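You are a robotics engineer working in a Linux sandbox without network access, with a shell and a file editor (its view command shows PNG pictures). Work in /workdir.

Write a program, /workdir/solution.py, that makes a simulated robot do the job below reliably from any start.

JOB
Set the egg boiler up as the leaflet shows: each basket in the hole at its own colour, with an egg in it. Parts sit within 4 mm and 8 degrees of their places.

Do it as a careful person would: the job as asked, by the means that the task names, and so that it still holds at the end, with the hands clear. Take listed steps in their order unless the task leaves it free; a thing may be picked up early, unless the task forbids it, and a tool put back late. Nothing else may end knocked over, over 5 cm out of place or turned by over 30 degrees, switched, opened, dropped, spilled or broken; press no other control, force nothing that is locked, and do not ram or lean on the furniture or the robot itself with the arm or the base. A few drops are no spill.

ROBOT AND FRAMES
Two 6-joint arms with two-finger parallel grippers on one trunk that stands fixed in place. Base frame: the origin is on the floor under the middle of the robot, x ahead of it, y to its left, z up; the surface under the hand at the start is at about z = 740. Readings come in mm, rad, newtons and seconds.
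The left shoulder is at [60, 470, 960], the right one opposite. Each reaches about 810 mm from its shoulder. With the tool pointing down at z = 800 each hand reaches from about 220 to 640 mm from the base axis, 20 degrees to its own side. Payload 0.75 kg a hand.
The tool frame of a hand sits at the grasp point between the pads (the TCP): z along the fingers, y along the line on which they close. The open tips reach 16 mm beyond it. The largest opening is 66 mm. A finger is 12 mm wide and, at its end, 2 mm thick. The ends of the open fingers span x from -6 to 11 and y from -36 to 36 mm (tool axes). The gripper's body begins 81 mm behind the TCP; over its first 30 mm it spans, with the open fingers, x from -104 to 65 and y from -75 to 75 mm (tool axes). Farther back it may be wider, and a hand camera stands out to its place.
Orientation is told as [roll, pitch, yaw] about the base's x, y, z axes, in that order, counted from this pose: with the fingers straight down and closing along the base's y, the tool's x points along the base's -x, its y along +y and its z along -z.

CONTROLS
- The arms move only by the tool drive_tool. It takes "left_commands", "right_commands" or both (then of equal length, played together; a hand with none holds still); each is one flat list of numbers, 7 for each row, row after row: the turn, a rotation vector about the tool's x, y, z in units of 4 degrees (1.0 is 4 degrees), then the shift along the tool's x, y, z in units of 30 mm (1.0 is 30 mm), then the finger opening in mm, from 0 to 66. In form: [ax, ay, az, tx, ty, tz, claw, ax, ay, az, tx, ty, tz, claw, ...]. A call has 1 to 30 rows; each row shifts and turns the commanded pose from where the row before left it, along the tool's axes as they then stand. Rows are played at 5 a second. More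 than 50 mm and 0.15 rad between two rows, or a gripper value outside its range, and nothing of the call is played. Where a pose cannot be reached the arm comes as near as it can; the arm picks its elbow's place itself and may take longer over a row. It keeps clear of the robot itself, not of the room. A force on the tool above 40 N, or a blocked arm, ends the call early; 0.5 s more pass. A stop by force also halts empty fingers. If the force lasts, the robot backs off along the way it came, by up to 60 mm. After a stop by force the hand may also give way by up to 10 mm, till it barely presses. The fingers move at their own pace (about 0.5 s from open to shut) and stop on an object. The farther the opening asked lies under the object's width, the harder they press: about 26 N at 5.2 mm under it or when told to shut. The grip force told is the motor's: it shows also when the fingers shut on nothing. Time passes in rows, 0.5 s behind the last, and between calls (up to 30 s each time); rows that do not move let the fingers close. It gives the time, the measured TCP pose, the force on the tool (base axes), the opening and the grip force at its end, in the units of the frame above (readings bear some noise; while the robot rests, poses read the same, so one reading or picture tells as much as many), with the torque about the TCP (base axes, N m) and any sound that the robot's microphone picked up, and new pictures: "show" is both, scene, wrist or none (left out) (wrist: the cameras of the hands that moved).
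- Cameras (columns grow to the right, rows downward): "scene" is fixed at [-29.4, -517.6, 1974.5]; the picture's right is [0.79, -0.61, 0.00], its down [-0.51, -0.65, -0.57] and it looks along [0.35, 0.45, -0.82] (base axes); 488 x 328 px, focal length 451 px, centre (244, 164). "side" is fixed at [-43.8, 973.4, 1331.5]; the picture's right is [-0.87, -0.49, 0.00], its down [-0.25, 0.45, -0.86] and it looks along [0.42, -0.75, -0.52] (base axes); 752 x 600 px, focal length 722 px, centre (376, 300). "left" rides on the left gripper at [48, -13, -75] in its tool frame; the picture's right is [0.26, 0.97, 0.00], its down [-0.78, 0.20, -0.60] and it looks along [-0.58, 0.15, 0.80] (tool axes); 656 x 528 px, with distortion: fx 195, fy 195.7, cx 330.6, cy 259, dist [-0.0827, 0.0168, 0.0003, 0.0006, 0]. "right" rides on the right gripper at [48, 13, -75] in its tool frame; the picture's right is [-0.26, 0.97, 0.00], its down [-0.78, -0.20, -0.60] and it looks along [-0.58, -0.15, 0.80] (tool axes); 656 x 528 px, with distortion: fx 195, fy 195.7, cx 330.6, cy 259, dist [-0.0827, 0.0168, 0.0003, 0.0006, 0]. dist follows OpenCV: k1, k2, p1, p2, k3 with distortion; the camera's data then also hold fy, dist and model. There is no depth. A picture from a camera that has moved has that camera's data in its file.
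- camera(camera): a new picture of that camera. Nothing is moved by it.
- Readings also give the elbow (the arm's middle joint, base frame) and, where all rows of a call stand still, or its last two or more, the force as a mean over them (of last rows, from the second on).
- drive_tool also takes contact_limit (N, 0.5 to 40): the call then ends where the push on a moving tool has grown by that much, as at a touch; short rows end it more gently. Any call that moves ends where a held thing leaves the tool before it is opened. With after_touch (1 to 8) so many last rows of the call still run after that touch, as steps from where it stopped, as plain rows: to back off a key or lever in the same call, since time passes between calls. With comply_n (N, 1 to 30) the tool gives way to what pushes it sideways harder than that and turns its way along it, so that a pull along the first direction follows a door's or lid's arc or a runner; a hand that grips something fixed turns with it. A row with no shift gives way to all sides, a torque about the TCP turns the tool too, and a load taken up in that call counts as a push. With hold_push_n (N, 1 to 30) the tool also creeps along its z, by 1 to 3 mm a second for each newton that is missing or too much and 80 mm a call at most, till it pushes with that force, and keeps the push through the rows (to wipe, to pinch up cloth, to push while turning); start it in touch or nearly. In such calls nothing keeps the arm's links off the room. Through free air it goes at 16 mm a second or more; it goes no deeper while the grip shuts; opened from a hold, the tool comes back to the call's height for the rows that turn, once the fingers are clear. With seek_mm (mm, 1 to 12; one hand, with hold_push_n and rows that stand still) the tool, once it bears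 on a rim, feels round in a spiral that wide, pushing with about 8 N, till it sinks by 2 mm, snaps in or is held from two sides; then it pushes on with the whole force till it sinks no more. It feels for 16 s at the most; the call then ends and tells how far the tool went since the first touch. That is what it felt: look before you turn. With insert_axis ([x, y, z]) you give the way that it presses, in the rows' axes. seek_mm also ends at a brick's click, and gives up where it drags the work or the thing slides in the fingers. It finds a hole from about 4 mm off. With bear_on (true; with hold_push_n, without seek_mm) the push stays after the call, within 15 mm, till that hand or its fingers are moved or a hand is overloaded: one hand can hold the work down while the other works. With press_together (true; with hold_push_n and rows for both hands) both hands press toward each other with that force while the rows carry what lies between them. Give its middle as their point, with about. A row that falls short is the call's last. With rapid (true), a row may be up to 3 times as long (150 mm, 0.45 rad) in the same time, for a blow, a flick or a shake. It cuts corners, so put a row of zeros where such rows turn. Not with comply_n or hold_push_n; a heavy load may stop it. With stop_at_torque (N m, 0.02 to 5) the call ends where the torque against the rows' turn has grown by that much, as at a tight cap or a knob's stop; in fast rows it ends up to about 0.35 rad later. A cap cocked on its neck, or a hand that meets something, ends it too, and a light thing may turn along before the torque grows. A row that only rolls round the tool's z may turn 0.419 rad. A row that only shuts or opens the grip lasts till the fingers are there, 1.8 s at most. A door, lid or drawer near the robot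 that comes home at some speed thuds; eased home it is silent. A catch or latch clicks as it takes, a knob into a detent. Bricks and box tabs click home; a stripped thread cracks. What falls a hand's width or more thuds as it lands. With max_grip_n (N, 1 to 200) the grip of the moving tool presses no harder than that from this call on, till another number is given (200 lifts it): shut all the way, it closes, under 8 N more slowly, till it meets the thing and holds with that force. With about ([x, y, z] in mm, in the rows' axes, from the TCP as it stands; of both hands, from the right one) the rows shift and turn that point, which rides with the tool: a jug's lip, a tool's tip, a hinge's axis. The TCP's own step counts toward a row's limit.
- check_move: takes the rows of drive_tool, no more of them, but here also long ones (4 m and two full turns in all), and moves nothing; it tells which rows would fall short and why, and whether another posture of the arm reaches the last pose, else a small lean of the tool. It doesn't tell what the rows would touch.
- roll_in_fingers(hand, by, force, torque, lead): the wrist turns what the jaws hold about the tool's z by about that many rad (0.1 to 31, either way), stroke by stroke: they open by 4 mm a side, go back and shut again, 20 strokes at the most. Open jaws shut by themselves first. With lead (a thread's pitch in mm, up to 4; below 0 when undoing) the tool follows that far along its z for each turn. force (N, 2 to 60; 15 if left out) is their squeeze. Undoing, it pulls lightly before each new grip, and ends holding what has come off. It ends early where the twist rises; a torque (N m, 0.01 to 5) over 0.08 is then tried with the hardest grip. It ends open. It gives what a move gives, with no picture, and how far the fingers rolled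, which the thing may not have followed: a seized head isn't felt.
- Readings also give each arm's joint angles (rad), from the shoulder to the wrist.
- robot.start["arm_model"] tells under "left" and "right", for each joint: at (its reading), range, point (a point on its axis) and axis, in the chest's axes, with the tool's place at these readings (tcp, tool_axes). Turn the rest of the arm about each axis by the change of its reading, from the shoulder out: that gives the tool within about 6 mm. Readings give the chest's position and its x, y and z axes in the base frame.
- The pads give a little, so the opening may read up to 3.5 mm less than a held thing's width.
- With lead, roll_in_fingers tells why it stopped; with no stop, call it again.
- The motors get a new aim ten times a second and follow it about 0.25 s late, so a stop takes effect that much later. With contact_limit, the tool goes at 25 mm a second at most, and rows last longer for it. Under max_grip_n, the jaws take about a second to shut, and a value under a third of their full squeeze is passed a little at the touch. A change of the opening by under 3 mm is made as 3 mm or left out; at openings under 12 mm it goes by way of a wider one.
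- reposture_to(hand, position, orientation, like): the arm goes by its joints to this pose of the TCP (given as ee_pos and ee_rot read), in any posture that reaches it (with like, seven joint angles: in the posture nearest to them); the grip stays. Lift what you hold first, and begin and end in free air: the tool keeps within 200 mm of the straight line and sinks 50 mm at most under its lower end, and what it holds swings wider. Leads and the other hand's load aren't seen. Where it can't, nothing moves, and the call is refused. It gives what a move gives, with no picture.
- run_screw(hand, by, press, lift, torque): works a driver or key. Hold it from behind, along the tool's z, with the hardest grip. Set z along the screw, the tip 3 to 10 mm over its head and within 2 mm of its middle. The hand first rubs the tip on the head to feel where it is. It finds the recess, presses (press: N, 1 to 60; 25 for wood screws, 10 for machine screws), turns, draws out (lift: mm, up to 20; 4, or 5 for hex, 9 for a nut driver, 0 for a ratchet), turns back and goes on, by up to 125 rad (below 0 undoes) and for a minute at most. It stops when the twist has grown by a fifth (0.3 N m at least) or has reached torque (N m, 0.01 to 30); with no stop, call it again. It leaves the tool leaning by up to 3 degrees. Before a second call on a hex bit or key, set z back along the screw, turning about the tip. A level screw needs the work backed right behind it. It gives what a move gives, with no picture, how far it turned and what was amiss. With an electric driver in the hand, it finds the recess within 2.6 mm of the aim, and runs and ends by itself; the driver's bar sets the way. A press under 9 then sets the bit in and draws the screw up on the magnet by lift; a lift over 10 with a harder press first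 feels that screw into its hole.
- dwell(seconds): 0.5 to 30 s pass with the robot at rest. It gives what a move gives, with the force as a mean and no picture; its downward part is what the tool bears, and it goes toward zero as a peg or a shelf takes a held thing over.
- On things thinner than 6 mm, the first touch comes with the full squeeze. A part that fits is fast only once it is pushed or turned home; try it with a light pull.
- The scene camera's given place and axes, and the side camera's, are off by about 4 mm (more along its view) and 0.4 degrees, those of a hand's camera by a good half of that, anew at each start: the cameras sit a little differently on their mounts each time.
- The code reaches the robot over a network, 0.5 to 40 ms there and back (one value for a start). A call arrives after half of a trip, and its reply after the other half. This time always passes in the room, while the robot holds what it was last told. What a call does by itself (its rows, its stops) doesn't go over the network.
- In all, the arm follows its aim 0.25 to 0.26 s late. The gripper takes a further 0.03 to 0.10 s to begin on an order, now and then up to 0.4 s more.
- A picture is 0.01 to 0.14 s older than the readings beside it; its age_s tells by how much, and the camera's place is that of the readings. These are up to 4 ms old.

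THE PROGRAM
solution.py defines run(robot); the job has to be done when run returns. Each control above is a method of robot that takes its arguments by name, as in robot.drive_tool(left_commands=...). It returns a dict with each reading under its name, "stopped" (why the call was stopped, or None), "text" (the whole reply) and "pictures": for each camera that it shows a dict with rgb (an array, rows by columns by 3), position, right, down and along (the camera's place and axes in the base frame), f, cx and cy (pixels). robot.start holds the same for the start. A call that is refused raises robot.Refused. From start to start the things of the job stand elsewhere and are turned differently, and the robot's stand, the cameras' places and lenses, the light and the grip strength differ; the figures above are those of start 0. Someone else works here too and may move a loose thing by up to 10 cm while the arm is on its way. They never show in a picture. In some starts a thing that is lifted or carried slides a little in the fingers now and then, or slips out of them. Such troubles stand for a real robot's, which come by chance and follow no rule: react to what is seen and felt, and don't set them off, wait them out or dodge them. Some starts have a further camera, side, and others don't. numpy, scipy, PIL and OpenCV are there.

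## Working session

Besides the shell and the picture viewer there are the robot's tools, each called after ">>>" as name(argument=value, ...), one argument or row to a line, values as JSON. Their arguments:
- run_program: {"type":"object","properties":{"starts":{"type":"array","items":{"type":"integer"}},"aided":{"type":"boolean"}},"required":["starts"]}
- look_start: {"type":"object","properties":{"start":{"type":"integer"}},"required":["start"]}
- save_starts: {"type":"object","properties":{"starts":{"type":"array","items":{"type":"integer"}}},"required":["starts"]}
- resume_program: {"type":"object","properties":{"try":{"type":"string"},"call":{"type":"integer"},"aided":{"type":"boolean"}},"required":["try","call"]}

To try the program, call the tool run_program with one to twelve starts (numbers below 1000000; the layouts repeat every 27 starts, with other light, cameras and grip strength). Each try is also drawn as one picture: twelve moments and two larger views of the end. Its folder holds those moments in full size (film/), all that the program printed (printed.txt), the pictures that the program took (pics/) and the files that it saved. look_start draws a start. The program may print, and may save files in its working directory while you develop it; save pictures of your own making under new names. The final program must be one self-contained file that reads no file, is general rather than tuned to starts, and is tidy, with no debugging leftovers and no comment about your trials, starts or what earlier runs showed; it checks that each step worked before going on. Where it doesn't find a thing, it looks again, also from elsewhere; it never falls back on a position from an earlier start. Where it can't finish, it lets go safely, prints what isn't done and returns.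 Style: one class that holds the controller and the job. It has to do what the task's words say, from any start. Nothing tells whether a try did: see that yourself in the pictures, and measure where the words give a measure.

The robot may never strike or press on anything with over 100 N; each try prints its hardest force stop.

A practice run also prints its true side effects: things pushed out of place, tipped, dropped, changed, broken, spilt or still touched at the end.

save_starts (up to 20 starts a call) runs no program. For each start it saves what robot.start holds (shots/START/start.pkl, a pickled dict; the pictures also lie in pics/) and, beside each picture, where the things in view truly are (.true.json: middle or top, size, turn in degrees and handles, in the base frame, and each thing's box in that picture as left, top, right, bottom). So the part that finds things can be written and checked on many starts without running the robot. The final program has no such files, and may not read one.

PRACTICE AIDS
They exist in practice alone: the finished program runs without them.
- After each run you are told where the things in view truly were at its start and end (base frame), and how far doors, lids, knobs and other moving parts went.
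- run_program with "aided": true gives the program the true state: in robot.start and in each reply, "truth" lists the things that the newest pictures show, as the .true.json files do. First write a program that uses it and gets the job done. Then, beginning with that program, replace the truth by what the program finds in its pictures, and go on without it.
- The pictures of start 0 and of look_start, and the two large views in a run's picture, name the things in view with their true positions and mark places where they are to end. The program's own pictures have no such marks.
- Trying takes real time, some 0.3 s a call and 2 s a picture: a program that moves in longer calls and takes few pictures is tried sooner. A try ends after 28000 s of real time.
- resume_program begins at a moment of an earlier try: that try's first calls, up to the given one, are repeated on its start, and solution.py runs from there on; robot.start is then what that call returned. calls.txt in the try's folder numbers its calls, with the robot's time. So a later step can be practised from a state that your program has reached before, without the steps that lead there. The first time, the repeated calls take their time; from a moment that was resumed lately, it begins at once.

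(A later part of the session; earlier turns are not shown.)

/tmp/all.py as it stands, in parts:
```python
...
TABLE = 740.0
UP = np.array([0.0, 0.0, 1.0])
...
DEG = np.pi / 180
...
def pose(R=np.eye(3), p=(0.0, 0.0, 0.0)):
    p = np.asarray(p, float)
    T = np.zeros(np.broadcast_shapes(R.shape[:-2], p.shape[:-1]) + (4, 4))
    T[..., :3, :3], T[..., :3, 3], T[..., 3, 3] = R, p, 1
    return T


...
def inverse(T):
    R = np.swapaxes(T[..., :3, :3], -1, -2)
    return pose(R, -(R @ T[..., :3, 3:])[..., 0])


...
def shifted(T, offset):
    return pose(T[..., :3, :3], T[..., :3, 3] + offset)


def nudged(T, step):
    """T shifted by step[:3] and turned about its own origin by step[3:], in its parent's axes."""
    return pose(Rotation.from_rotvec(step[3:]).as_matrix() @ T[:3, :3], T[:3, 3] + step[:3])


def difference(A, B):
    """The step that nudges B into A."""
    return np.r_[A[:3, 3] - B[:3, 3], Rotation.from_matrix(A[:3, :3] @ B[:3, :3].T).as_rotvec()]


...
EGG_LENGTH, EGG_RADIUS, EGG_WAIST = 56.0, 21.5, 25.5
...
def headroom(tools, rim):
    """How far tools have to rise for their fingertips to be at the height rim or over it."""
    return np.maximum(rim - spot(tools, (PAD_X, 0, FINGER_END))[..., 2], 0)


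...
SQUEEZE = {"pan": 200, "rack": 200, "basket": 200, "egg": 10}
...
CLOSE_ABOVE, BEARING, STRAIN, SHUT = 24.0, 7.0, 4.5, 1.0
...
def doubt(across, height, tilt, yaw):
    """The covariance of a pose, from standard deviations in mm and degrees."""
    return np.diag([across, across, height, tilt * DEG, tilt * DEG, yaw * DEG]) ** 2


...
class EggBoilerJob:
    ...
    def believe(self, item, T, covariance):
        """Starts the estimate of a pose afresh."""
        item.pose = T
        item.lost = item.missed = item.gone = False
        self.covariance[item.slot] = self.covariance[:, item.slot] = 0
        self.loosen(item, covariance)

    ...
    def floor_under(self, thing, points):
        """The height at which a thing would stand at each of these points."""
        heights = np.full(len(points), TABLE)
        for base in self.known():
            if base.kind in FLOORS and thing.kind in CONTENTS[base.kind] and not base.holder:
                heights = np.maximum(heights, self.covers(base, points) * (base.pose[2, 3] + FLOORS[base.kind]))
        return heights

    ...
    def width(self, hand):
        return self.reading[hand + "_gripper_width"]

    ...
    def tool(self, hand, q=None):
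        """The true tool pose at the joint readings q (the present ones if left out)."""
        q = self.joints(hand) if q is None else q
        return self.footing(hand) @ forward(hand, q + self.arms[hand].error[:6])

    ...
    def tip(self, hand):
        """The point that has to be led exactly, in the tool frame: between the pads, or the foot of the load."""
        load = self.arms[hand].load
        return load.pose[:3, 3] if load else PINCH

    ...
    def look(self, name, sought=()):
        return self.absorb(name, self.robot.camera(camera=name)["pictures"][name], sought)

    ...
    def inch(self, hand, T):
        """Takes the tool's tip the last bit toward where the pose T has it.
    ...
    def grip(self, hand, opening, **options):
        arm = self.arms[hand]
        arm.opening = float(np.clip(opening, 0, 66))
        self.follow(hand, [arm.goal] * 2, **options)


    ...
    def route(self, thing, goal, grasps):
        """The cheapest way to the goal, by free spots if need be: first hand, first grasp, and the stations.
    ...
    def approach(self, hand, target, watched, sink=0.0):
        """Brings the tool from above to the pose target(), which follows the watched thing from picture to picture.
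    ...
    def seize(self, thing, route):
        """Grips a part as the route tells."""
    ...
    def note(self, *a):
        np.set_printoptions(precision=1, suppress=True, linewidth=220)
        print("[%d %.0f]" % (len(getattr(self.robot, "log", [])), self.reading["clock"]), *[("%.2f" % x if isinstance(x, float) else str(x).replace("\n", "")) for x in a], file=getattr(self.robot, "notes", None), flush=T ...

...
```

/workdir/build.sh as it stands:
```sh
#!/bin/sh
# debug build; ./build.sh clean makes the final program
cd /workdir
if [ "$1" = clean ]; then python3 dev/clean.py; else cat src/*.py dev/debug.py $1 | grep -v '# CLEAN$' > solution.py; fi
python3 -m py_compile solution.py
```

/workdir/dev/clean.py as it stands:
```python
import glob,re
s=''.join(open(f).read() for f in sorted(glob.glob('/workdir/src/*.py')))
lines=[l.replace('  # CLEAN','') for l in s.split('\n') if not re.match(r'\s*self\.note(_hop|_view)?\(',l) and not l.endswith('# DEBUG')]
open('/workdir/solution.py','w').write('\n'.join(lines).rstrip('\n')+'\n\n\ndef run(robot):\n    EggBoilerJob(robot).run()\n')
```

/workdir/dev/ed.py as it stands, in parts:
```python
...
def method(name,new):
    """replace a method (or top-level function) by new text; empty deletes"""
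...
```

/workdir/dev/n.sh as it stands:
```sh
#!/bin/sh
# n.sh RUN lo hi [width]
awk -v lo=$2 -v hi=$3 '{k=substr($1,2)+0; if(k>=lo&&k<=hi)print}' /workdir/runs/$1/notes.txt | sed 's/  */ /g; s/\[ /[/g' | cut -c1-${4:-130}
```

View /workdir/runs/018_start121/pics/596_right.png

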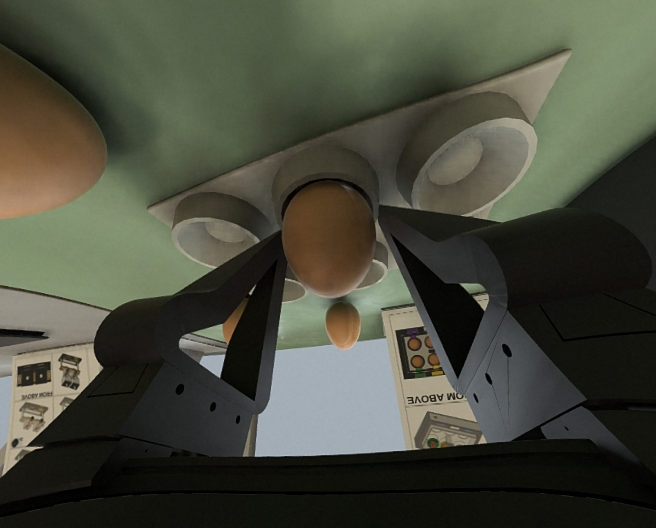

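View /workdir/runs/018_start121/pics/597_side.png

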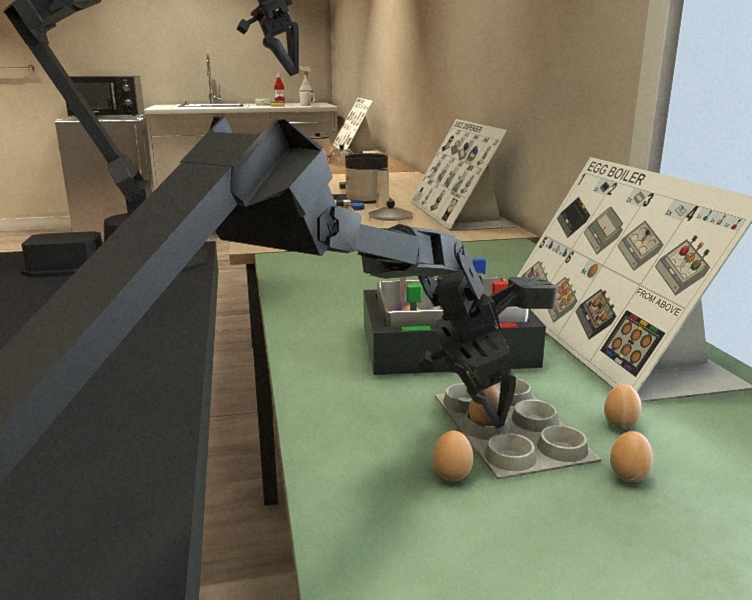

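```bash
cd /workdir && cat dev/debug.py | head -80; grep -n "width" runs/015_start121/notes.txt | awk '$0 ~ /width (4[6-9]|5[0-9])/' | cut -c1-200; dev/n.sh 015_start121 525 545 200
```

```text
    def note(self, *a):
        np.set_printoptions(precision=1, suppress=True, linewidth=220)
        print("[%d %.0f]" % (len(getattr(self.robot, "log", [])), self.reading["clock"]), *[("%.2f" % x if isinstance(x, float) else str(x).replace("\n", "")) for x in a], file=getattr(self.robot, "notes", None), flush=True)

    def note_hop(self, hand, T):
        tip = self.tip(hand)
        self.note("hop", hand[0], "z%.0f" % spot(T, tip)[2], "err", spot(self.tool(hand), tip) - spot(T, tip), difference(self.tool(hand), T)[3:] / DEG, "trim", self.arms[hand].trim[:3])

    def note_view(self, view):
        self.note("look", view.name, " ".join("%s:%d/%.2f" % (t.name.replace(" ", "")[:4], t.shown, t.match) for t in self.known() if t.shown > 3))
        if hasattr(self.robot, "log") and hasattr(view, "edges"):
            e = self.robot.log[-1]
            e["edges"] = (view.edges.pixels.astype(np.float32), view.found.astype(np.float16))
            e["belief"] = {t.name: self.where(t) for t in self.known()}
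            e["eye"] = view.camera
            e["tools"] = {h: self.tool(h) for h in HANDS}

    def snapshot(self):
        return dict(P=self.covariance.astype(np.float32), tries=dict(self.tries),
                    arms={h: {k: (v.name if k == "load" and v else np.copy(v) if isinstance(v, np.ndarray) else v) for k, v in vars(a).items()} for h, a in self.arms.items()},
                    cameras={n: dict(vars(c)) for n, c in self.cameras.items()},
                    things={n: {k: v for k, v in vars(t).items() if k != "shape"} for n, t in self.things.items()})


class Recorder:
    def __init__(self, robot):
        self.inner, self.start, self.Refused, self.log = robot, dict(robot.start), robot.Refused, []
        self.resumed = not self.start.get("pictures")
        if self.resumed:
            self.start["pictures"] = {n: robot.camera(camera=n)["pictures"][n] for n in ("scene", "left", "right")}
        self.first = self.pack(robot.start)
        self.notes = open("notes.txt", "w")

    def pack(self, r):
        d = dict(r)
        d["pictures"] = {c: {k: (cv2.imencode(".jpg", v, [cv2.IMWRITE_JPEG_QUALITY, 96, cv2.IMWRITE_JPEG_SAMPLING_FACTOR, cv2.IMWRITE_JPEG_SAMPLING_FACTOR_444])[1] if k == "rgb" else v) for k, v in p.items()} for c, p in r.get("pictures", {}).items()}
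        return d

    def __getattr__(self, name):
        def call(**kw):
            if len(self.log) > 1400: raise KeyboardInterrupt
            entry = dict(call=name, args=kw, goal={h: a.goal for h, a in self.job.arms.items()}, aim={h: a.aim for h, a in self.job.arms.items()})
            if name == "camera":
                entry["before"] = self.job.snapshot()
            self.log.append(entry)
            try:
                r = getattr(self.inner, name)(**kw)
            except self.Refused as e:
                entry["refused"] = str(e)
                self.job.note("REFUSED", e)
                raise
            entry["reply"] = self.pack(r)
            for k in r:
                if "sound" in k or "heard" in k: self.job.note("SOUND", k, r[k])
            return r
        return call


def run(robot):
    import pickle, traceback
    rec = Recorder(robot)
    rec.job = EggBoilerJob(rec)
    try:
        main(rec.job)
    except (Exception, KeyboardInterrupt):
        print(traceback.format_exc()[-200:])
        rec.job.note("CRASH", traceback.format_exc())
    for k in range(0, len(rec.log), 250):
        pickle.dump((rec.first if k == 0 else None, rec.log[k:k + 250]), open("log%d.pkl" % (k // 250), "wb"))


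def main(job):
    if job.robot.resumed:
        for n in ("pan", "rack", *SEATS): job.tries["moves", n] = 1
    job.run()

612:[520 632] width 48.00 9.30 [ 4.8 -0.3 -1.4  0.9  0.8  0.1]
644:[544 667] width 49.90 9.20 [-0.3  2.   2.5 -1.2 -3.8  0.2]
[525 638] seek egg 5 False 34.69 0.82
[527 643] look right boil:62/0.80 pan:22/0.62 red:15/0.82 blue:8/0.69 egg1:10/0.30 egg3:36/0.74 egg5:34/0.80 flat:217/0.78
[529 646] look right boil:60/0.84 pan:28/0.70 rack:5/0.75 red:3/0.86 yell:12/0.85 gree:11/0.86 purp:8/0.86 egg1:49/0.81 egg4:40/0.73 egg5:36/0.85 flat:191/0.73 whit:4/0.82
[531 652] look right boil:57/0.64 pan:7/0.41 egg1:41/0.79 egg3:19/0.81 egg4:19/0.81 egg5:36/0.83 flat:207/0.75
[531 652] guess egg 5 [505.1 -41.4 745.8] -5.15 0.07 110.53 0.82
[531 652] guess egg 5 [504.6 -40.6 746. ] -7.49 2.25 110.52 0.82
[531 652] guess egg 5 [522.4 -54.9 770.4] 155.31 74.79 112.94 0.60
[531 652] guess egg 5 [483.3 -51.8 780.3] 34.23 107.85 112.42 0.57
[531 652] guess egg 5 [511.9 -62.8 771.9] 107.39 84.35 113.67 0.64
[531 652] guess egg 5 [512.7 -62.6 772.1] 114.64 84.91 113.80 0.64
[531 652] guess egg 5 [484.3 -53.6 778.9] 35.21 105.80 113.51 0.57
[531 652] guess egg 5 [505.3 -41.4 745.7] -158.57 0.06 110.58 0.82
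[531 652] guess egg 5 [504.2 -40.4 746. ] -155.44 2.94 110.60 0.82
[531 652] found egg 5 [505.1 -41.4 745.8] -5.15 0.07 110.53 0.82
[531 652] inspect egg 5 [(2, 45), (2, 42), (106, 23), (177, 35), (178, 37), (178, 37), (71, 24), (2, 43)]
[531 652] route egg 5 blue right 8.17 43 [222.4 25.9 11.2 0. ]
[533 656] look right boil:21/0.61 egg1:32/0.79 egg4:23/0.78 egg5:43/0.78 flat:190/0.76
[535 658] look right boil:17/0.85 egg1:24/0.74 egg4:24/0.77 egg5:45/0.77 flat:176/0.75
[536 660] hop r z793 err [0.3 0. -2. ] [-0.2 0.9 -0.5] trim [-1.8 -2.7 -6.3]
[537 661] hop r z785 err [-1.3 -1.9 -2.6] [-0.9 1.4 -0.4] trim [-1.3 -1.8 -4.2]
[538 661] look right boil:11/0.84 egg1:25/0.73 egg4:25/0.75 egg5:46/0.77 flat:149/0.72
[539 662] hop r z776 err [-0.9 -0.9 -0.9] [-0.3 2.5 -1.2] trim [0.2 -0.1 -1.5]
[540 663] hop r z769 err [-1. -0.6 0.7] [-0.3 2.6 -1.2] trim [0.6 0.1 -0.6]
[541 663] look right boil:8/0.72 egg1:20/0.72 egg4:26/0.73 egg5:46/0.78 flat:126/0.71
[541 663] bottom [-0.7 0. 1. ] 0.57 [0.6 0.1 -0.6] [-5.4, -6.5, 2.8]
[543 666] hop r z772 err [-1.3 -1.9 -2.5] [-0.7 0.5 -0.1] trim [0.2 -0.3 1.4]
[544 667] hop r z774 err [-0.3 -0.8 -2.1] [-0.3 0.1 -0. ] trim [1.4 1.4 3.9]
[544 667] width 49.90 9.20 [-0.3 2. 2.5 -1.2 -3.8 0.2]
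[545 668] SETBACK the grip missed
```

```bash
cd /workdir && cat src/10_geometry.py
```

```text
"""Sets up the egg boiler: pan, rack, six baskets at their colours, an egg in each.

Lengths are in mm and angles in rad. A pose is a 4 x 4 matrix; the frame of a part
has its origin in the middle of its foot and z up.
"""
from collections import Counter
from types import SimpleNamespace as Record

import cv2
import numpy as np
from scipy.linalg import block_diag
from scipy.spatial import ConvexHull
from scipy.spatial.transform import Rotation

TABLE = 740.0
UP = np.array([0.0, 0.0, 1.0])
DOWN = np.diag([-1.0, 1.0, -1.0])
DEG = np.pi / 180

HANDS = ("left", "right")
SHOULDER = {"left": np.array([60.0, 470.0, 960.0]), "right": np.array([60.0, -470.0, 960.0])}
JOINT_SIGN = {"left": np.array([-1.0, 1, 1, -1, 1, -1]), "right": np.ones(6)}
UPPER_ARM, FOREARM, HAND = np.array([59.55, 0.0, 300.0]), 300.0, 199.75
JOINT_LOW = np.array([-2.0, -1.2, 0.46, -1.75, 0.22, -2.93])
JOINT_HIGH = np.array([2.0, 1.21, 2.9, 1.75, 2.10, 2.93])


# ------------------------------------------------------------------ poses and kinematics

def unit(v):
    return v / np.maximum(np.linalg.norm(v, axis=-1, keepdims=True), 1e-9)


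def ramp(value, low, high):
    return np.clip((value - low) / (high - low), 0, 1)


def turn(axis, angle):
    """Rotation matrices about the x, y or z axis (0, 1, 2), for one angle or many."""
    angle = np.asarray(angle, float)
    i, j = (axis + 1) % 3, (axis + 2) % 3
    R = np.zeros(angle.shape + (3, 3))
    R[..., axis, axis] = 1
    R[..., i, i] = R[..., j, j] = np.cos(angle)
    R[..., j, i] = np.sin(angle)
    R[..., i, j] = -np.sin(angle)
    return R


def pose(R=np.eye(3), p=(0.0, 0.0, 0.0)):
    p = np.asarray(p, float)
    T = np.zeros(np.broadcast_shapes(R.shape[:-2], p.shape[:-1]) + (4, 4))
    T[..., :3, :3], T[..., :3, 3], T[..., 3, 3] = R, p, 1
    return T


def standing(x, y, yaw=0.0, z=TABLE):
    return pose(turn(2, yaw), np.stack(np.broadcast_arrays(x, y, z), -1))


def inverse(T):
    R = np.swapaxes(T[..., :3, :3], -1, -2)
    return pose(R, -(R @ T[..., :3, 3:])[..., 0])


def apply(T, points):
    return points @ np.swapaxes(T[..., :3, :3], -1, -2) + T[..., None, :3, 3]


def spot(T, point):
    return T[..., :3, :3] @ np.asarray(point, float) + T[..., :3, 3]


def shifted(T, offset):
    return pose(T[..., :3, :3], T[..., :3, 3] + offset)


def nudged(T, step):
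    """T shifted by step[:3] and turned about its own origin by step[3:], in its parent's axes."""
    return pose(Rotation.from_rotvec(step[3:]).as_matrix() @ T[:3, :3], T[:3, 3] + step[:3])


def difference(A, B):
    """The step that nudges B into A."""
    return np.r_[A[:3, 3] - B[:3, 3], Rotation.from_matrix(A[:3, :3] @ B[:3, :3].T).as_rotvec()]


def transport(lever):
    """How a small step of a pose moves another pose that rides on it, lever away."""
    return np.block([[np.eye(3), np.cross(np.eye(3), lever).T], [np.zeros((3, 3)), np.eye(3)]])


def yaw_of(T):
    return np.arctan2(T[1, 0] - T[0, 1], T[0, 0] + T[1, 1])


def tilt_of(T):
    return np.arccos(np.clip(T[..., 2, 2], -1, 1))


def lattice(*axes):
    return np.stack(np.meshgrid(*axes, indexing="ij"), -1).reshape(-1, len(axes)).astype(float)


def arm_chain(hand, q):
    """Tool pose, joint axes and points on these axes, for one posture or many."""
    waist = turn(2, q[..., 0])
    fore = waist @ turn(1, q[..., 1] + q[..., 2])
    rolled = fore @ turn(2, q[..., 3])
    tool = rolled @ turn(1, q[..., 4]) @ turn(2, q[..., 5])
    elbow = SHOULDER[hand] + waist @ turn(1, q[..., 1]) @ UPPER_ARM
    wrist = elbow + FOREARM * fore[..., 2]
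    shoulder = np.broadcast_to(SHOULDER[hand], elbow.shape)
    axes = np.stack([waist[..., 2], waist[..., 1], waist[..., 1], fore[..., 2], rolled[..., 1], tool[..., 2]], -2)
    points = np.stack([shoulder, shoulder, elbow, wrist, wrist, wrist], -2)
    return pose(tool, wrist + HAND * tool[..., 2]), axes, points


def forward(hand, q):
    return arm_chain(hand, q)[0]


def backward(hand, T):
    """Elbow-up joint angles for one tool pose or many; beyond reach the arm is straight."""
    w = T[..., :3, 3] - HAND * T[..., :3, 2] - SHOULDER[hand]
    length, kink = np.linalg.norm(UPPER_ARM), np.arctan2(UPPER_ARM[0], UPPER_ARM[2])
    bend = np.arccos(np.clip(((w * w).sum(-1) - length ** 2 - FOREARM ** 2) / (2 * length * FOREARM), -1, 1))
    waist = np.arctan2(w[..., 1], w[..., 0])
    lift = (np.arctan2(np.hypot(w[..., 0], w[..., 1]), w[..., 2])
            - np.arctan2(FOREARM * np.sin(bend), length + FOREARM * np.cos(bend)))
    M = np.swapaxes(turn(2, waist) @ turn(1, lift + bend), -1, -2) @ T[..., :3, :3]
    return np.stack([waist, lift - kink, bend + kink, np.arctan2(M[..., 1, 2], M[..., 0, 2]),
                     tilt_of(M), np.arctan2(M[..., 2, 1], -M[..., 2, 0])], -1)


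def joint_margin(q):
    return np.minimum(q - JOINT_LOW, JOINT_HIGH - q).min(-1)


def stretch_of(q):
    """How nearly the arm is straight, from 0 to 1."""
    return ramp(q[..., 2], 0.75, 0.45)


def paced(hand, postures, stride):
    """Postures along a polyline, one a row and at most stride apart; closer at its ends and at full stretch."""
    postures = np.array(postures)
    fine = np.concatenate([np.linspace(a, b, 12) for a, b in zip(postures, postures[1:])])
    tools = forward(hand, fine)
    moves = inverse(tools[:-1]) @ tools[1:]
    effort = np.max([np.linalg.norm(moves[:, :3, 3], axis=1), 230 * Rotation.from_matrix(moves[:, :3, :3]).magnitude(),
                     200 * np.abs(np.diff(fine, axis=0)).max(1)], 0)
    done = np.r_[0, np.cumsum(effort * (1 + 1.5 * stretch_of(fine[1:])) + 1e-9)]
    count = int(done[-1] / stride + min(2.0, done[-1] / 4)) + 1
    speeds = np.minimum(np.minimum(np.arange(1, count + 1), np.arange(count, 0, -1)), 3)
    marks = done[-1] * np.cumsum(speeds) / speeds.sum()
    return np.stack([np.interp(marks, done, angles) for angles in fine.T], -1)
```

```bash
cd /workdir && cat src/50_belief.py
```

```text
# ------------------------------------------------------------------ the controller and the job

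ARM_DOUBT = np.r_[np.array([0.6, 0.5, 0.5, 2.5, 2.5, 2.5]) * DEG, 8, 8, 4, 0.3 * DEG, 0.3 * DEG, 0]
SAG = np.array([0, 2.8, 1.6, 15, 11, 0]) * 1e-3
FRICTION = np.array([1.5, 12, 5.5, 2.2, 2.2, 2.5]) * 1e-3
PARKED = np.array([0.0, -0.45, 1.7, 0.0, 1.55, 0.0])
LANDMARKS = ("boiler", "pan", "rack", "red", "yellow", "green", "blue", "purple")
LOOKOUTS = [lattice(x, (170, 370, 570, -20, -190, -360), TABLE) for x in (460, 660, 310)]
REGRIP_COST, SLIDE_COST, AWKWARD = 2.5, 0.3, 9.0
LIMITS = {"moves": 12, "insertions": 3, "touch-ups": 5, "searches": 6}
# Tolerances across, in height, in tilt and in turn: of the job, to build on a part, to leave it for now and for good.
ASKED = np.array([4.0, 4.0, 8 * DEG, 8 * DEG])
SEATED = np.array([8.0, 4.5, 7 * DEG, 30 * DEG])
NEAT = {"rack": (2.0, *SEATED[1:]), "basket": (3.3, *SEATED[1:3], 6 * DEG)}
FINAL = {"rack": (3.2, *SEATED[1:]), "basket": (2.8, *SEATED[1:3], 5.5 * DEG)}
SINK = {"pan": 2.5, "rack": 1.0, "basket": 0.0, "egg": 1.0}
LEEWAY = {"pan": 12.0, "rack": 9.0, "basket": 8.0, "egg": 6.0}
CLOSE_ABOVE, BEARING, STRAIN, SHUT = 24.0, 7.0, 4.5, 1.0
GOOD_MATCH, POOR_MATCH, NO_MATCH = 0.55, 0.45, 0.3


def doubt(across, height, tilt, yaw):
    """The covariance of a pose, from standard deviations in mm and degrees."""
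    return np.diag([across, across, height, tilt * DEG, tilt * DEG, yaw * DEG]) ** 2


AT_REST, ADRIFT = doubt(4, 0.3, 0.3, 6), doubt(5, 5, 8, 8)


class EggBoilerJob:
    """Tracks the parts and the errors of arms and cameras in one Kalman filter, and does the job.

    A step that does not work out raises a RuntimeError; the job is then planned anew from what is seen.
    """

    def __init__(self, robot):
        self.robot = robot
        self.reading = robot.start
        self.covariance = np.zeros((0, 0))
        self.arms, self.cameras, self.things, self.tries = {}, {}, {}, Counter()
        for hand in HANDS:
            self.arms[hand] = Record(slot=self.add_slot(np.diag(ARM_DOUBT) ** 2), error=np.zeros(12), load=None, opening=66.0,
                                     goal=self.joints(hand), pictured=self.joints(hand), aim=None, anchored=False,
                                     drag=np.zeros(6), trim=np.zeros(6))
        for name, picture in robot.start["pictures"].items():
            axes = np.column_stack([picture["right"], picture["down"], picture["along"]])
            mount = pose(Rotation.from_matrix(axes).as_matrix(), picture["position"])
            if name in HANDS:
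                mount = inverse(self.read_tool(name)) @ mount
            spread = doubt(1.5, 2, 0.2, 0.2) if name in HANDS else doubt(5, 5, 0.4, 0.4)
            self.cameras[name] = Record(slot=self.add_slot(spread), pose=mount, gain=1.0, oriented=name not in HANDS)
        self.jitter = Record(slot=self.add_slot(np.zeros((6, 6))), pose=np.eye(4))
        for name in [*LANDMARKS, *(f"egg {k + 1}" for k in range(len(SEATS))), "flat", "white", "leaflet"]:
            look = name.split()[0]
            self.things[name] = Record(name=name, kind="basket" if name in SEATS else look, shape=SHAPES[look],
                                       slot=self.add_slot(np.zeros((6, 6))), pose=None, lost=True, holder=None,
                                       source=None, grips=[], missed=False, vague=False, gone=False, shown=0.0, match=0.0)

    # -------------------------------------------------------------- belief

    def add_slot(self, covariance):
        size = len(self.covariance)
        self.covariance = np.pad(self.covariance, (0, len(covariance)))
        self.covariance[size:, size:] = covariance
        return slice(size, size + len(covariance))

    def believe(self, item, T, covariance):
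        """Starts the estimate of a pose afresh."""
        item.pose = T
        item.lost = item.missed = item.gone = False
        self.covariance[item.slot] = self.covariance[:, item.slot] = 0
        self.loosen(item, covariance)

    def loosen(self, item, covariance):
        self.covariance[item.slot, item.slot] += covariance

    def correct(self, step):
        for arm in self.arms.values():
            arm.error = arm.error + step[arm.slot]
        for item in [*self.cameras.values(), self.jitter, *self.known()]:
            item.pose = nudged(item.pose, step[item.slot])

    def known(self, kind=None):
        return [thing for thing in self.things.values() if not thing.lost and kind in (None, thing.kind)]

    def where(self, thing):
        return self.tool(thing.holder) @ thing.pose if thing.holder else thing.pose

    def covers(self, thing, points, margin=0.0):
        """Which points lie over or under a thing."""
        return (np.abs(apply(inverse(self.where(thing)), points)[:, :2]) < thing.shape.half + margin).all(1)

    def contents(self, base):
        """The things that stand in another one."""
        return [thing for thing in self.things.values()
                if thing.kind in CONTENTS.get(base.kind, ()) and thing.pose is not None and base.pose is not None
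                and not thing.holder and self.covers(base, thing.pose[None, :3, 3])[0]]

    def relocate(self, thing, T, covariance):
        """Believes a thing to be elsewhere, and what stands in it to have gone along."""
        for content in [] if thing.holder else self.contents(thing):
            self.believe(content, T @ inverse(thing.pose) @ content.pose, doubt(2, 0.5, 0.5, 2))
        self.believe(thing, T, covariance)

    def jostle(self, thing, covariance):
        """Allows that a thing has been pushed, along with what stands in it."""
        G = np.zeros((len(self.covariance), 6))
        for rider in [thing, *self.contents(thing)]:
            G[rider.slot] = transport((rider.pose - thing.pose)[:3, 3])
        self.covariance += G @ covariance @ G.T

    def assume(self, thing, T, covariance, base=None):
        """Takes it as measured that a thing has the pose T, which rides on the thing base if there is one."""
        H, P = np.zeros((6, len(self.covariance))), self.covariance
        H[:, thing.slot] = np.eye(6)
        if base:
            H[:, base.slot] = -transport((T - base.pose)[:3, 3])
        gain = P @ H.T @ np.linalg.inv(H @ P @ H.T + covariance)
        self.correct(gain @ difference(T, thing.pose))
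        self.covariance = P - gain @ H @ P

    def floor_under(self, thing, points):
        """The height at which a thing would stand at each of these points."""
        heights = np.full(len(points), TABLE)
        for base in self.known():
            if base.kind in FLOORS and thing.kind in CONTENTS[base.kind] and not base.holder:
                heights = np.maximum(heights, self.covers(base, points) * (base.pose[2, 3] + FLOORS[base.kind]))
        return heights

    def resting(self, thing, T, within=4.5):
        """The pose T set flat on what is under it, or None if it is far from that."""
        floor = self.floor_under(thing, T[None, :3, 3])[0]
        return standing(*T[:2, 3], yaw_of(T), floor) if abs(T[2, 3] - floor) < within and tilt_of(T) < 1.6 * within * DEG else None

    def level(self, thing, within=4.5):
        """Takes a thing that seems to stand nearly flat to stand quite so."""
        T = self.resting(thing, thing.pose, within)
        if T is not None:
            self.assume(thing, T, AT_REST + doubt(100, 0, 0, 100))

    def homes(self, thing):
        return self.things["boiler"].pose @ HOMES[thing.name.split()[0]]

    def misfit(self, thing):
        """How far a part is from its place in the boiler: across, in height, in tilt and in turn."""
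        off = min(inverse(self.homes(thing)) @ self.where(thing), key=lambda T: np.hypot(*T[:2, 3]) + abs(yaw_of(T)))
        return np.abs([np.hypot(*off[:2, 3]), off[2, 3], tilt_of(off), yaw_of(off) * (thing.kind != "egg")])

    def seated(self, thing, tolerance=SEATED):
        loose = thing.kind in GRASPS and not (thing.lost or thing.holder or self.things["boiler"].lost)
        return loose and (self.misfit(thing) < tolerance).all()

    @staticmethod
    def slack(thing, share):
        """The covariance of a held part's sliding and swivelling between the pads."""
        slide, rock = PLAY[thing.kind]
        G = transport(thing.pose[:3, 3] - PINCH) * share * np.array([slide, 0.1, slide, rock * DEG, 2 * DEG, rock * DEG / 2])
        return G @ G.T

    def age(self):
        """Lets the belief allow for what may have changed since the last picture."""
        for hand, arm in self.arms.items():
            q = self.joints(hand)
            stretched = abs(stretch_of(q) - stretch_of(arm.pictured))
            share = min(np.abs(q - arm.pictured).max(), 0.5) + stretched * (80 * np.linalg.norm(arm.error[3:5])) ** 2
            self.loosen(arm, np.diag(0.015 * ARM_DOUBT) ** 2 + share * block_diag(np.zeros((6, 6)), doubt(1, 0.3, 0.03, 0.07)))
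            arm.pictured = q
        for thing in self.known():
            push = doubt(0.4, 0.01, 0.01, 25 / thing.shape.half.max())
            if thing.holder:
                self.loosen(thing, self.slack(thing, 0.4))
            elif any(np.linalg.norm((self.tool(hand) - thing.pose)[:3, 3]) < 180 for hand in HANDS):
                self.jostle(thing, push)
                if self.seated(thing):
                    home = min(self.homes(thing), key=lambda T: np.linalg.norm(T - thing.pose))
                    free_turn = doubt(0, 1, 1, 1e4 * (thing.kind in ("basket", "egg")))
                    if thing.kind == "egg":
                        home = pose(thing.pose[:3, :3], home[:3, 3])
                    self.assume(thing, home, 60 * push + free_turn, self.things["boiler"])

    def read_tool(self, hand):
        R = Rotation.from_euler("xyz", self.reading[hand + "_ee_rot"]).as_matrix() @ DOWN
        return pose(R, self.reading[hand + "_ee_pos"])

    def joints(self, hand):
        return np.delete(self.reading[hand + "_joint angles"], 2) * JOINT_SIGN[hand]

    def width(self, hand):
        return self.reading[hand + "_gripper_width"]

    def footing(self, hand):
        """How the whole arm stands off its nominal place."""
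        shoulder = pose(p=SHOULDER[hand])
        return nudged(shoulder, self.arms[hand].error[6:]) @ inverse(shoulder)

    def tool(self, hand, q=None):
        """The true tool pose at the joint readings q (the present ones if left out)."""
        q = self.joints(hand) if q is None else q
        return self.footing(hand) @ forward(hand, q + self.arms[hand].error[:6])

    def posture(self, hand, T):
        """The joint readings at which the tool truly has the pose T."""
        return backward(hand, inverse(self.footing(hand)) @ T) - self.arms[hand].error[:6]

    def near_posture(self, hand, T, like, elbow=JOINT_LOW[2]):
        """A posture within the joints' range for the tool pose T. The tool leans rather than straighten the elbow further."""
        tip = pose(p=self.tip(hand))
        for _ in range(60):
            q = self.posture(hand, T)
            if q[2] > elbow:
                break
            lean = 0.005 * unit(np.cross(T[:3, 2], T[:3, 3] - SHOULDER[hand]))
            T = nudged(T @ tip, np.r_[0, 0, 0, lean]) @ inverse(tip)
        q[5] = like[5] + (q[5] - like[5] + np.pi) % (2 * np.pi) - np.pi
        return np.clip(q, JOINT_LOW - 0.04, JOINT_HIGH + 0.025)

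    def tip(self, hand):
        """The point that has to be led exactly, in the tool frame: between the pads, or the foot of the load."""
        load = self.arms[hand].load
        return load.pose[:3, 3] if load else PINCH

    # -------------------------------------------------------------- tracking

    def develop(self, name, picture):
        """A view: a picture, white-balanced on the table top, with its colour maps and the robot's readings."""
        rgb = np.asarray(picture["rgb"], np.float32)
        lens = Record(fx=picture["f"], fy=picture.get("fy", picture["f"]), cx=picture["cx"], cy=picture["cy"],
                      dist=picture.get("dist", np.zeros(5)), width=rgb.shape[1],
                      height=rgb.shape[0] * (0.86 if name in HANDS else 1))
        view = Record(name=name, lens=lens, jitter=np.eye(4), postures={hand: self.joints(hand) for hand in HANDS},
                      widths={hand: self.width(hand) for hand in HANDS})
        self.situate(view)
        pixels, inside = project(lens, view.camera, lattice(range(260, 800, 10), range(-450, 750, 10), TABLE))
        colours = sample(rgb, pixels)[inside]
        greenish = colours[(colours[:, 1] > 0.54 * (colours[:, 0] + colours[:, 2])) & (colours[:, 1] > 50)]
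        camera = self.cameras[name]
        if len(greenish) > 100:
            camera.gain = (TABLE_RGB / np.median(greenish, 0)).astype(np.float32)
        rgb = cv2.GaussianBlur(rgb * camera.gain, (0, 0), 0.6)
        view.tone, view.maps = np.sqrt(rgb + 4), colour_maps(rgb)
        return view

    def situate(self, view):
        """Notes in a view where its camera and the robot's parts are believed to have been."""
        view.tools, view.robot, bends = {}, [], []
        for hand, q in view.postures.items():
            T = view.tools[hand] = self.tool(hand, q) @ (view.jitter if hand == view.name else np.eye(4))
            for side, look in FINGERS.items():
                watched = hand == view.name and self.arms[hand].opening > 0
                view.robot.append((None, Record(solids=look.solids, edges=look.edges if watched else []),
                                   T @ pose(p=(0, side * view.widths[hand] / 2, 0))))
            if hand != view.name:
                view.robot.append((None, Record(solids=PALM + [LENS_BOX[hand]], edges=[]), T))
            bends.append([SHOULDER[hand] - 130 * UP, *arm_chain(hand, q)[2][1:4]])
        view.arm_points = np.linspace(np.array(bends)[:, :-1], np.array(bends)[:, 1:], 8).reshape(-1, 3)
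        view.camera = view.tools.get(view.name, np.eye(4)) @ self.cameras[view.name].pose

    def scenery(self, view, but=None):
        """All that a view may show, as (thing or None, shape, pose)."""
        return [(thing, thing.shape, view.tools.get(thing.holder, np.eye(4)) @ thing.pose)
                for thing in self.known() if thing is not but] + view.robot

    def sensitivity(self, view, thing):
        """How the state moves a thing (None: the camera's fingers) as a view shows it, as a twist."""
        def twist(origin, R=np.eye(3)):
            return np.block([[R, np.cross(origin, R.T).T], [np.zeros((3, 3)), R]])

        def of_arm(hand):
            G = np.zeros((6, len(self.covariance)))
            if hand in HANDS:
                arm = self.arms[hand]
                _, axes, points = arm_chain(hand, view.postures[hand] + arm.error[:6])
                G[:, arm.slot] = np.hstack([np.vstack([np.cross(points, axes).T, axes.T]), twist(SHOULDER[hand])])
                if hand == view.name:
                    G[:, self.jitter.slot] = twist(view.tools[hand][:3, 3], view.tools[hand][:3, :3])
            return G

        def of_item(item, hand):
            G, parent = of_arm(hand), view.tools.get(hand, np.eye(4))
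            G[:, item.slot] = twist((parent @ item.pose)[:3, 3], parent[:3, :3])
            return G

        moved = of_item(thing, thing.holder) if thing else of_arm(view.name)
        return moved - of_item(self.cameras[view.name], view.name)

    def track(self, view, rounds=ROUNDS):
        """Fits the belief to the edges in a view. Notes for each thing how much of it shows, and how well."""
        self.believe(self.jitter, view.jitter, doubt(0.4, 0.4, 0.1, 0.1))
        self.situate(view)
        things = self.known()
        prior, moved = self.covariance, np.zeros(len(self.covariance))
        trust = np.ones(len(self.scenery(view)))
        for shares in rounds if things else ():
            items = self.scenery(view)
            edges = outline(view, items, [k for k, item in enumerate(items) if item[1] is not SHAPES["leaflet"]])
            screws = np.c_[edges.pulls, np.cross(edges.points, edges.pulls)]
            rows = np.zeros((len(screws), len(prior)))
            for k in set(edges.owners):
                rows[edges.owners == k] = screws[edges.owners == k] @ self.sensitivity(view, items[k][0])
            candidates = edge_candidates(view, edges, search_reach(rows, prior, shares[0]))
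            step, self.covariance, found = align(rows, edges.weights * trust[edges.owners], *candidates, prior, moved, shares)
            self.correct(step)
            moved, view.jitter = moved + step, self.jitter.pose
            self.situate(view)
            for k, thing in enumerate(things):
                weights = edges.weights * (edges.owners == k)
                thing.shown, thing.match = weights.sum(), agreement(found, weights, edges.telling)
                trust[k] = ramp(thing.match, 0.15, 0.35)
            view.edges, view.found = edges, found  # DEBUG
        for thing in things:
            if thing.shown > 20:
                thing.missed = thing.match < (GOOD_MATCH if thing.missed else NO_MATCH)

    def fit(self, thing, T, prior, views):
        """Fits one thing's pose to the edges in some views, which may disagree a little. The belief stays as it is."""
        joint = block_diag(prior, np.eye(3 * len(views)) * (len(views) > 1) * 0.7)
        moved = np.zeros(len(joint))
        for shares in ROUNDS:
            parts = []
            for view, own, offset in zip(views, np.eye(len(views)), moved[6:].reshape(-1, 3)):
                parent = view.tools.get(thing.holder, np.eye(4))
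                edges = outline(view, [(thing, thing.shape, parent @ shifted(T, offset))] + self.scenery(view, thing), [0])
                pulls = edges.pulls @ parent[:3, :3]
                rows = np.c_[pulls, np.cross(apply(inverse(parent), edges.points) - T[:3, 3], pulls), np.kron(own, pulls)]
                candidates = edge_candidates(view, edges, search_reach(rows, joint, shares[0]))
                parts.append((rows, edges.weights, edges.telling, *candidates))
            rows, weights, telling, offsets, quality = (np.concatenate(column) for column in zip(*parts))
            step, _, found = align(rows, weights, offsets, quality, joint, moved, shares)
            T, moved = nudged(T, step[:6]), moved + step
        close = (quality * np.exp(-2 * (offsets - (rows @ step)[:, None]) ** 2)).max(1)
        return Record(pose=T, prior=prior, shown=weights.sum(), match=agreement(found, weights, telling),
                      closeness=weights @ close / (weights.sum() + 1))
```

```bash
cd /workdir && cat src/55_find.py
```

```text
    # -------------------------------------------------------------- finding

    def orient(self, view):
        """Finds roughly how far a wrist is off its readings, from the things already known."""
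        hand, items = view.name, self.scenery(view)
        edges = outline(view, items, range(len(self.known())))
        _, axes, points = arm_chain(hand, self.joints(hand))
        errors = lattice(*[range(-9, 10)] * 3) * DEG
        moves = pose(Rotation.from_rotvec(-errors @ axes[3:]).as_matrix(), points[3]) @ pose(p=-points[3])
        if edges.weights.sum() > 150:
            self.arms[hand].error[3:6] += errors[(contrast(view, edges, moves, 7) - 300 * (errors ** 2).sum(1)).argmax()]
            self.cameras[hand].oriented = True

    def sites(self, thing, views, reach):
        """Points on the table, or on what stands there, over which the views leave room for a thing."""
        mesh, height, _ = SEARCH[thing.kind]
        sites = lattice(np.arange(210 + thing.shape.half.min(), 900, mesh), range(-530, 790, mesh), TABLE)
        if reach:
            sites = sites[np.linalg.norm((sites - thing.pose[:3, 3])[:, :2], axis=1) < reach]
        for other in self.known():
            nested = thing.kind in CONTENTS.get(other.kind, ()) or other.kind in CONTENTS.get(thing.kind, ())
            nested = nested and any(part.kind == "flat" or self.tries["moves", part.name] for part in (thing, other))
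            if not (other is thing or other.holder or nested):
                local = apply(inverse(other.pose), sites + 15 * UP)
                sites = sites[distance_to(other.shape.solids[0], local) > 0.5 * thing.shape.half.min()]
        sites[:, 2] = self.floor_under(thing, sites)
        if reach:
            sites = np.vstack([sites, sites[sites[:, 2] > TABLE] + 14 * UP])
        likely, empty = np.zeros((2, len(sites)))
        for view in views:
            colour = view.maps[thing.shape.edges[0].colour] if thing.kind in ("basket", "egg") else 1 - view.maps["table"]
            pixels, inside = project(view.lens, view.camera, sites + height * UP)
            likely += inside & (sample(cv2.blur(colour, (5, 5)), pixels) > 0.3)
            empty += inside & (sample(cv2.blur(view.maps["table"], (5, 5)), pixels) > 0.85)
        return sites[(likely > 0) & (empty < 0.4 * likely)]

    def guesses(self, thing, views, reach, count=6):
        """The few distinct poses at rest that best suit the colours in the views."""
        mesh, _, rests = SEARCH[thing.kind]
        if thing.kind == "basket" and self.tries["searches", thing.name]:
            rests = np.concatenate([rests, rests @ LYING["basket"]])
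        sites = self.sites(thing, views, reach)

        def best_move(T, moves, margin):
            scores = sum(contrast(view, outline(view, [(thing, thing.shape, T)], [0], False), moves, margin) for view in views)
            return scores.max(), moves[scores.argmax()] @ T

        ranked, chosen = [], []
        _, tiles = np.unique(sites[:, :2] // (14 * mesh), axis=0, return_inverse=True)
        for tile in set(tiles.ravel()):
            here = sites[tiles.ravel() == tile]
            ranked += [best_move(shifted(rest, here.mean(0)), pose(p=here - here.mean(0)), 0.65 * mesh) for rest in rests]
        for score, T in sorted(ranked, key=lambda entry: -entry[0]):
            if score > 1 and len(chosen) < count and all(np.abs(difference(T, other) / ([25] * 3 + [0.35] * 3)).max() > 1 for other in chosen):
                chosen.append(T)
        x, y, yaw = lattice(*[np.linspace(-0.6, 0.6, 7)] * 3).T
        return [best_move(T, standing(T[0, 3] + mesh * x, T[1, 3] + mesh * y, 10 * DEG * yaw, T[2, 3]) @ pose(p=-T[:3, 3]),
                          2 + 0.12 * mesh)[1] for T in chosen]

    def find(self, thing, views, reach=None):
        """Searches the views for a thing, within reach of its last place or anywhere. Tells whether it was found."""
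        for view in views:
            self.situate(view)
        starts, fits = [], []
        for T in self.guesses(thing, views, reach) + [thing.pose] * bool(reach):
            flat = self.resting(thing, T)
            if flat is not None:
                starts.append((flat, AT_REST + doubt(0, 3 * (thing.kind == "egg"), 0, 0), 0.08))
            if flat is None or reach:
                starts.append((T, ADRIFT, 0))
        for T, prior, bonus in starts:
            fit = self.fit(thing, T, prior, views)
            if POOR_MATCH < fit.match < 0.7:
                fit = self.fit(thing, fit.pose, prior, views)
            self.note("guess", thing.name, fit.pose[:3, 3], yaw_of(fit.pose) / DEG, tilt_of(fit.pose) / DEG, fit.shown, fit.match)
            taken = any(other is not thing and np.linalg.norm(spot(fit.pose - self.where(other), 25 * UP)) < 30
                        for other in self.known(thing.kind))
            if fit.match > GOOD_MATCH and fit.shown > {"egg": 3.5, "basket": 8}.get(thing.kind, 35) and not taken:
                fits.append(((fit.match - POOR_MATCH + bonus) * np.sqrt(fit.shown), fit))
        if fits:
            best = max(fits, key=lambda entry: entry[0])[1]
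            self.relocate(thing, best.pose, best.prior + doubt(20 / len(views) ** 2, 0, 0, 0))
            thing.vague = thing.kind == "egg" and len(views) == 1 or tilt_of(best.pose) > 5 * DEG
            self.note("found", thing.name, best.pose[:3, 3], yaw_of(best.pose) / DEG, tilt_of(best.pose) / DEG, best.shown, best.match)
        return bool(fits)

    def catch_up(self, load, view):
        """Finds a load again that has slid down between the pads or, being the pan, swung about them."""
        def swung(R):
            return pose(R, PINCH - R @ spot(inverse(load.pose), PINCH))

        swings = load.kind == "pan"
        if swings:
            turns = Rotation.from_rotvec(0.2 * lattice((-1, 0, 1), (-1, 0, 1), 0)).as_matrix()
            starts = [(swung(R @ load.pose[:3, :3]), 2) for R in turns]
        else:
            down = unit(-view.tools[load.holder][2, :3] * [1, 0, 1])
            starts = [(shifted(load.pose, slide * down), share) for slide, share in ((0, 4), (6, 2), (12, 2), (6, 8))]
        still, *slid = (self.fit(load, T, self.slack(load, share), [view]) for T, share in [(load.pose, 0.7), *starts])
        best = max(slid, key=lambda fit: fit.closeness * (fit.shown > 0.7 * still.shown))
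        if swings:
            best = self.fit(load, swung(best.pose[:3, :3]), self.slack(load, 1), [view])
        if best.closeness > still.closeness + 0.06 and best.match > max(still.match + 0.03, GOOD_MATCH - 0.1 * swings):
            self.note("slid", load.name, still.match, best.match, still.closeness, best.closeness, difference(best.pose, load.pose) / [1, 1, 1, DEG, DEG, DEG])
            self.believe(load, best.pose, self.slack(load, 1))

    def absorb(self, name, picture, sought=()):
        """Brings the belief up to date with a fresh picture, and searches it for those of the sought that are missing."""
        self.age()
        view = self.develop(name, picture)
        if self.known() and not self.cameras[name].oriented:
            self.orient(view)
        if name in HANDS and self.arms[name].load:
            self.catch_up(self.arms[name].load, view)
        self.track(view)
        matches = [thing.match for thing in self.known() if thing.shown > 10 and not thing.holder]
        if name in HANDS and len(matches) > 2 and np.median(matches) < NO_MATCH:
            self.note("astray", name)
            self.loosen(self.arms[name], np.diag(0.5 * ARM_DOUBT) ** 2)
            self.track(view)
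        for thing in self.things.values():
            if thing.name in sought and (thing.lost or thing.missed) and self.find(thing, [view]):
                self.track(view, ROUNDS[-1:])
        self.note_view(view)
        return view

    def look(self, name, sought=()):
        return self.absorb(name, self.robot.camera(camera=name)["pictures"][name], sought)

    def peek(self, point, distance, earlier=(), sought=()):
        """Looks at a point with the nearest free hand, from another side than the earlier views. Gives all the views."""
        hand = min((hand for hand in HANDS if not self.arms[hand].load), key=lambda hand: np.linalg.norm(point - SHOULDER[hand]))
        station = self.station(None, shifted(spins(16), point))
        aims = [aim for share in (1, 1.5, 2) for aim in holds((0, 0, 0), 52, 3 * share, (0,), range(-60, 61, 15), depth=-share * distance)]
        tools = station.poses[:, None] @ np.array([aim.pose for aim in aims])
        postures = self.posture(hand, tools)
        cost = self.costs(hand, None, station, aims) + 0.15 * np.abs(postures[..., 5])
        sights = unit(spot(tools, self.cameras[hand].pose[:3, 3]) - point)
        for view in earlier:
            cost += 2 * np.exp(6 * (sights @ unit(view.camera[:3, 3] - point) - 1))
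        if not np.isfinite(cost.min()):
            return list(earlier)
        self.arms[hand].opening = 66.0
        self.travel(hand, postures.reshape(-1, 6)[cost.argmin()])
        return [*earlier, self.look(hand, sought)]

    def survey(self, points):
        """Looks over the table at these points and searches the views together for what is lost."""
        for hand in HANDS:
            self.park(hand)
        unseen = [name for name in LANDMARKS if self.things[name].pose is None]
        views = [self.look(name, unseen) for name in self.cameras if name not in HANDS]
        for point in points:
            views += self.peek(point, 270, sought=unseen)
        self.compare(views)

    def compare(self, views):
        for view in views:
            self.situate(view)
        for thing in self.known():
            if thing.name in LANDMARKS and not self.tries["moves", thing.name]:
                fit = self.fit(thing, thing.pose, AT_REST, views)
                shift = np.abs(apply(fit.pose - thing.pose, thing.shape.corners)).max()
                thing.lost = fit.shown > 14 and (fit.match < GOOD_MATCH or shift > 4)
        found = [thing for thing in self.things.values()
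                 if thing.lost and (thing.pose is not None and self.find(thing, views, 200) or self.find(thing, views))]
        for view in views:
            self.track(view, ROUNDS[1:])
        for thing in found:
            self.level(thing)

    def seek(self, thing):
        """Looks for a missing thing, first at its last place, then around it and then all over the table."""
        self.tries["searches", thing.name] += 1
        self.note("seek", thing.name, thing.lost, thing.shown, thing.match)
        if not thing.lost:
            self.inspect(thing)
        nearby = [] if thing.pose is None else [ring(70, TABLE, *thing.pose[:2, 3], n=3)]
        for points in nearby + LOOKOUTS[1:] + LOOKOUTS[:1]:
            if thing.lost:
                self.survey(points)
        thing.gone = thing.lost

    def circle(self, point, distance):
        """Views of a point from three sides."""
        views = [self.look(hand) for hand in HANDS if self.arms[hand].load]
        for _ in range(3):
            views = self.peek(point, distance, views)
        return views

    def inspect(self, thing):
        """Finds out from close by how a thing stands or lies."""
        views = self.circle(spot(thing.pose, thing.shape.corners.mean(0)), 70 if thing.kind == "egg" else 130)
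        thing.lost = True
        if views and self.find(thing, views, 50):
            if thing.kind == "egg":
                self.discern(thing, views)
            for view in views:
                self.track(view, ROUNDS[-1:])
            self.level(thing)
        thing.missed = thing.vague = False

    def discern(self, egg, views):
        """Finds which end of an egg is its point."""
        centre = pose(p=EGG_LENGTH / 2 * UP)
        fits = []
        for tilt in range(0, 360, 45):
            T = egg.pose @ centre @ pose(turn(1, tilt * DEG)) @ inverse(centre)
            for _ in range(2):
                fits.append(self.fit(egg, T, doubt(8, 8, 20, 20), views))
                T = fits[-1].pose
        best = max(fits, key=lambda fit: fit.closeness + 0.05 * (tilt_of(fit.pose) < 30 * DEG))
        self.note("inspect", egg.name, [(int(tilt_of(f.pose) / DEG), int(100 * f.closeness)) for f in fits[1::2]])
        self.believe(egg, best.pose, ADRIFT)
```

```bash
cd /workdir && cat dev/ed.py && python3 - <<'E'
import sys; sys.path.insert(0,'dev')
from ed import *
method("seize", '''    def seize(self, thing, route):
        """Grips a part as the route tells. At an egg in a cup, the fingertips stay above the cup's rim."""
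        hand, arm = route.hand, self.arms[route.hand]
        opening = arm.opening = min(66.0, route.width + 2 * route.gap)
        thing.pose = thing.pose @ route.spin

        def target():
            T, floor = thing.pose @ route.grasp, self.floor_under(thing, thing.pose[None, :3, 3])[0]
            in_cup = thing.kind == "egg" and floor > TABLE + 2
            return shifted(T, in_cup * min(headroom(T, floor + 24.5), 6) * UP)

        height = self.approach(hand, target, thing)
        thing.grips.append(self.tool(hand))
        if height > 5:
            thing.missed = True
            raise RuntimeError("the fingers met something")
        if height < -4:
            self.inch(hand, target())
        for _ in range(3):
            self.grip(hand, 0, max_grip_n=SQUEEZE[thing.kind])
            if self.width(hand) < route.width + 1 or self.tool(hand)[2, 3] > target()[2, 3] + 2:
                break
            self.grip(hand, opening)
            self.inch(hand, shifted(self.tool(hand), 4 * UP))
        pad = pose(p=self.tip(hand))
        off = difference(inverse(self.tool(hand)) @ thing.pose @ route.grasp @ pad, pad)
        self.note("width", self.width(hand), self.reading[hand + "_grasp_force"], off / [1, 1, 1, DEG, DEG, DEG])
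        if not max(min(route.width, 2 * EGG_RADIUS) - 7, SHUT) < self.width(hand) < route.width + 3:
            self.grip(hand, opening)
            thing.missed = True
            raise RuntimeError("the grip missed")
        thing.source, self.tries["insertions", thing.name] = thing.pose, 0
        self.believe(thing, nudged(pad, off * [1, 0, 1, 0, 1, 0]) @ inverse(route.grasp @ pad), doubt(0.5, 0.3, 0.4, 0.4))
        thing.holder, arm.load = hand, thing
        self.look(hand)
''')
E
grep -h "width" runs/015_start*/notes.txt | awk '{print int($4+0.5)}' | sort -n | uniq -c | awk '{printf "%s:%s ", $2, $1}'; echo; grep -h "bottom" -A3 runs/015_start*/notes.txt | grep -B1 "width 4" | grep bottom | sed 's/.*bottom \[//; s/\].*//' | awk '{print int($3+100.5)-100}' | sort -n | uniq -c | awk '{printf "%s:%s ", $2, $1}'
```

```text
import glob,re
def files(): return sorted(glob.glob('/workdir/src/*.py'))+['/workdir/dev/debug.py']
def sub(a,b):
    hits=[f for f in files() if a in open(f).read()]
    assert len(hits)==1 and open(hits[0]).read().count(a)==1,(len(hits),a)
    s=open(hits[0]).read();open(hits[0],'w').write(s.replace(a,b))
def method(name,new):
    """replace a method (or top-level function) by new text; empty deletes"""
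    for f in files():
        s=open(f).read()
        m=re.search(r'^(    @staticmethod\n)?    def %s\(.*?(?=^    def |^    @|^    # -----|^\S|\Z)'%name,s,re.S|re.M)
        if m:
            tail='\n' if m.group(0).endswith('\n\n') else ''
            open(f,'w').write(s[:m.start()]+(new.strip('\n')+'\n'+tail if new else '')+s[m.end():]);return
    raise KeyError(name)
0:9 3:13 11:84 12:9 21:9 40:6 41:97 42:37 48:2 50:2 
-4:2 -3:8 -2:15 -1:30 0:60 1:25 
```

```bash
cd /workdir && export OMP_NUM_THREADS=1 OPENBLAS_NUM_THREADS=1 && ./build.sh && cp -r src old/src_v7 && python3 -c "import ast;ast.parse(open('solution.py').read())" && timeout 500 python3 dev/fake.py 0 none 2>&1 | tail -5 | cut -c1-200
```

```text
0 clock 786.700000000002 pics 269 calls 495 cpu 26.919687509536743 16 tries 34
```

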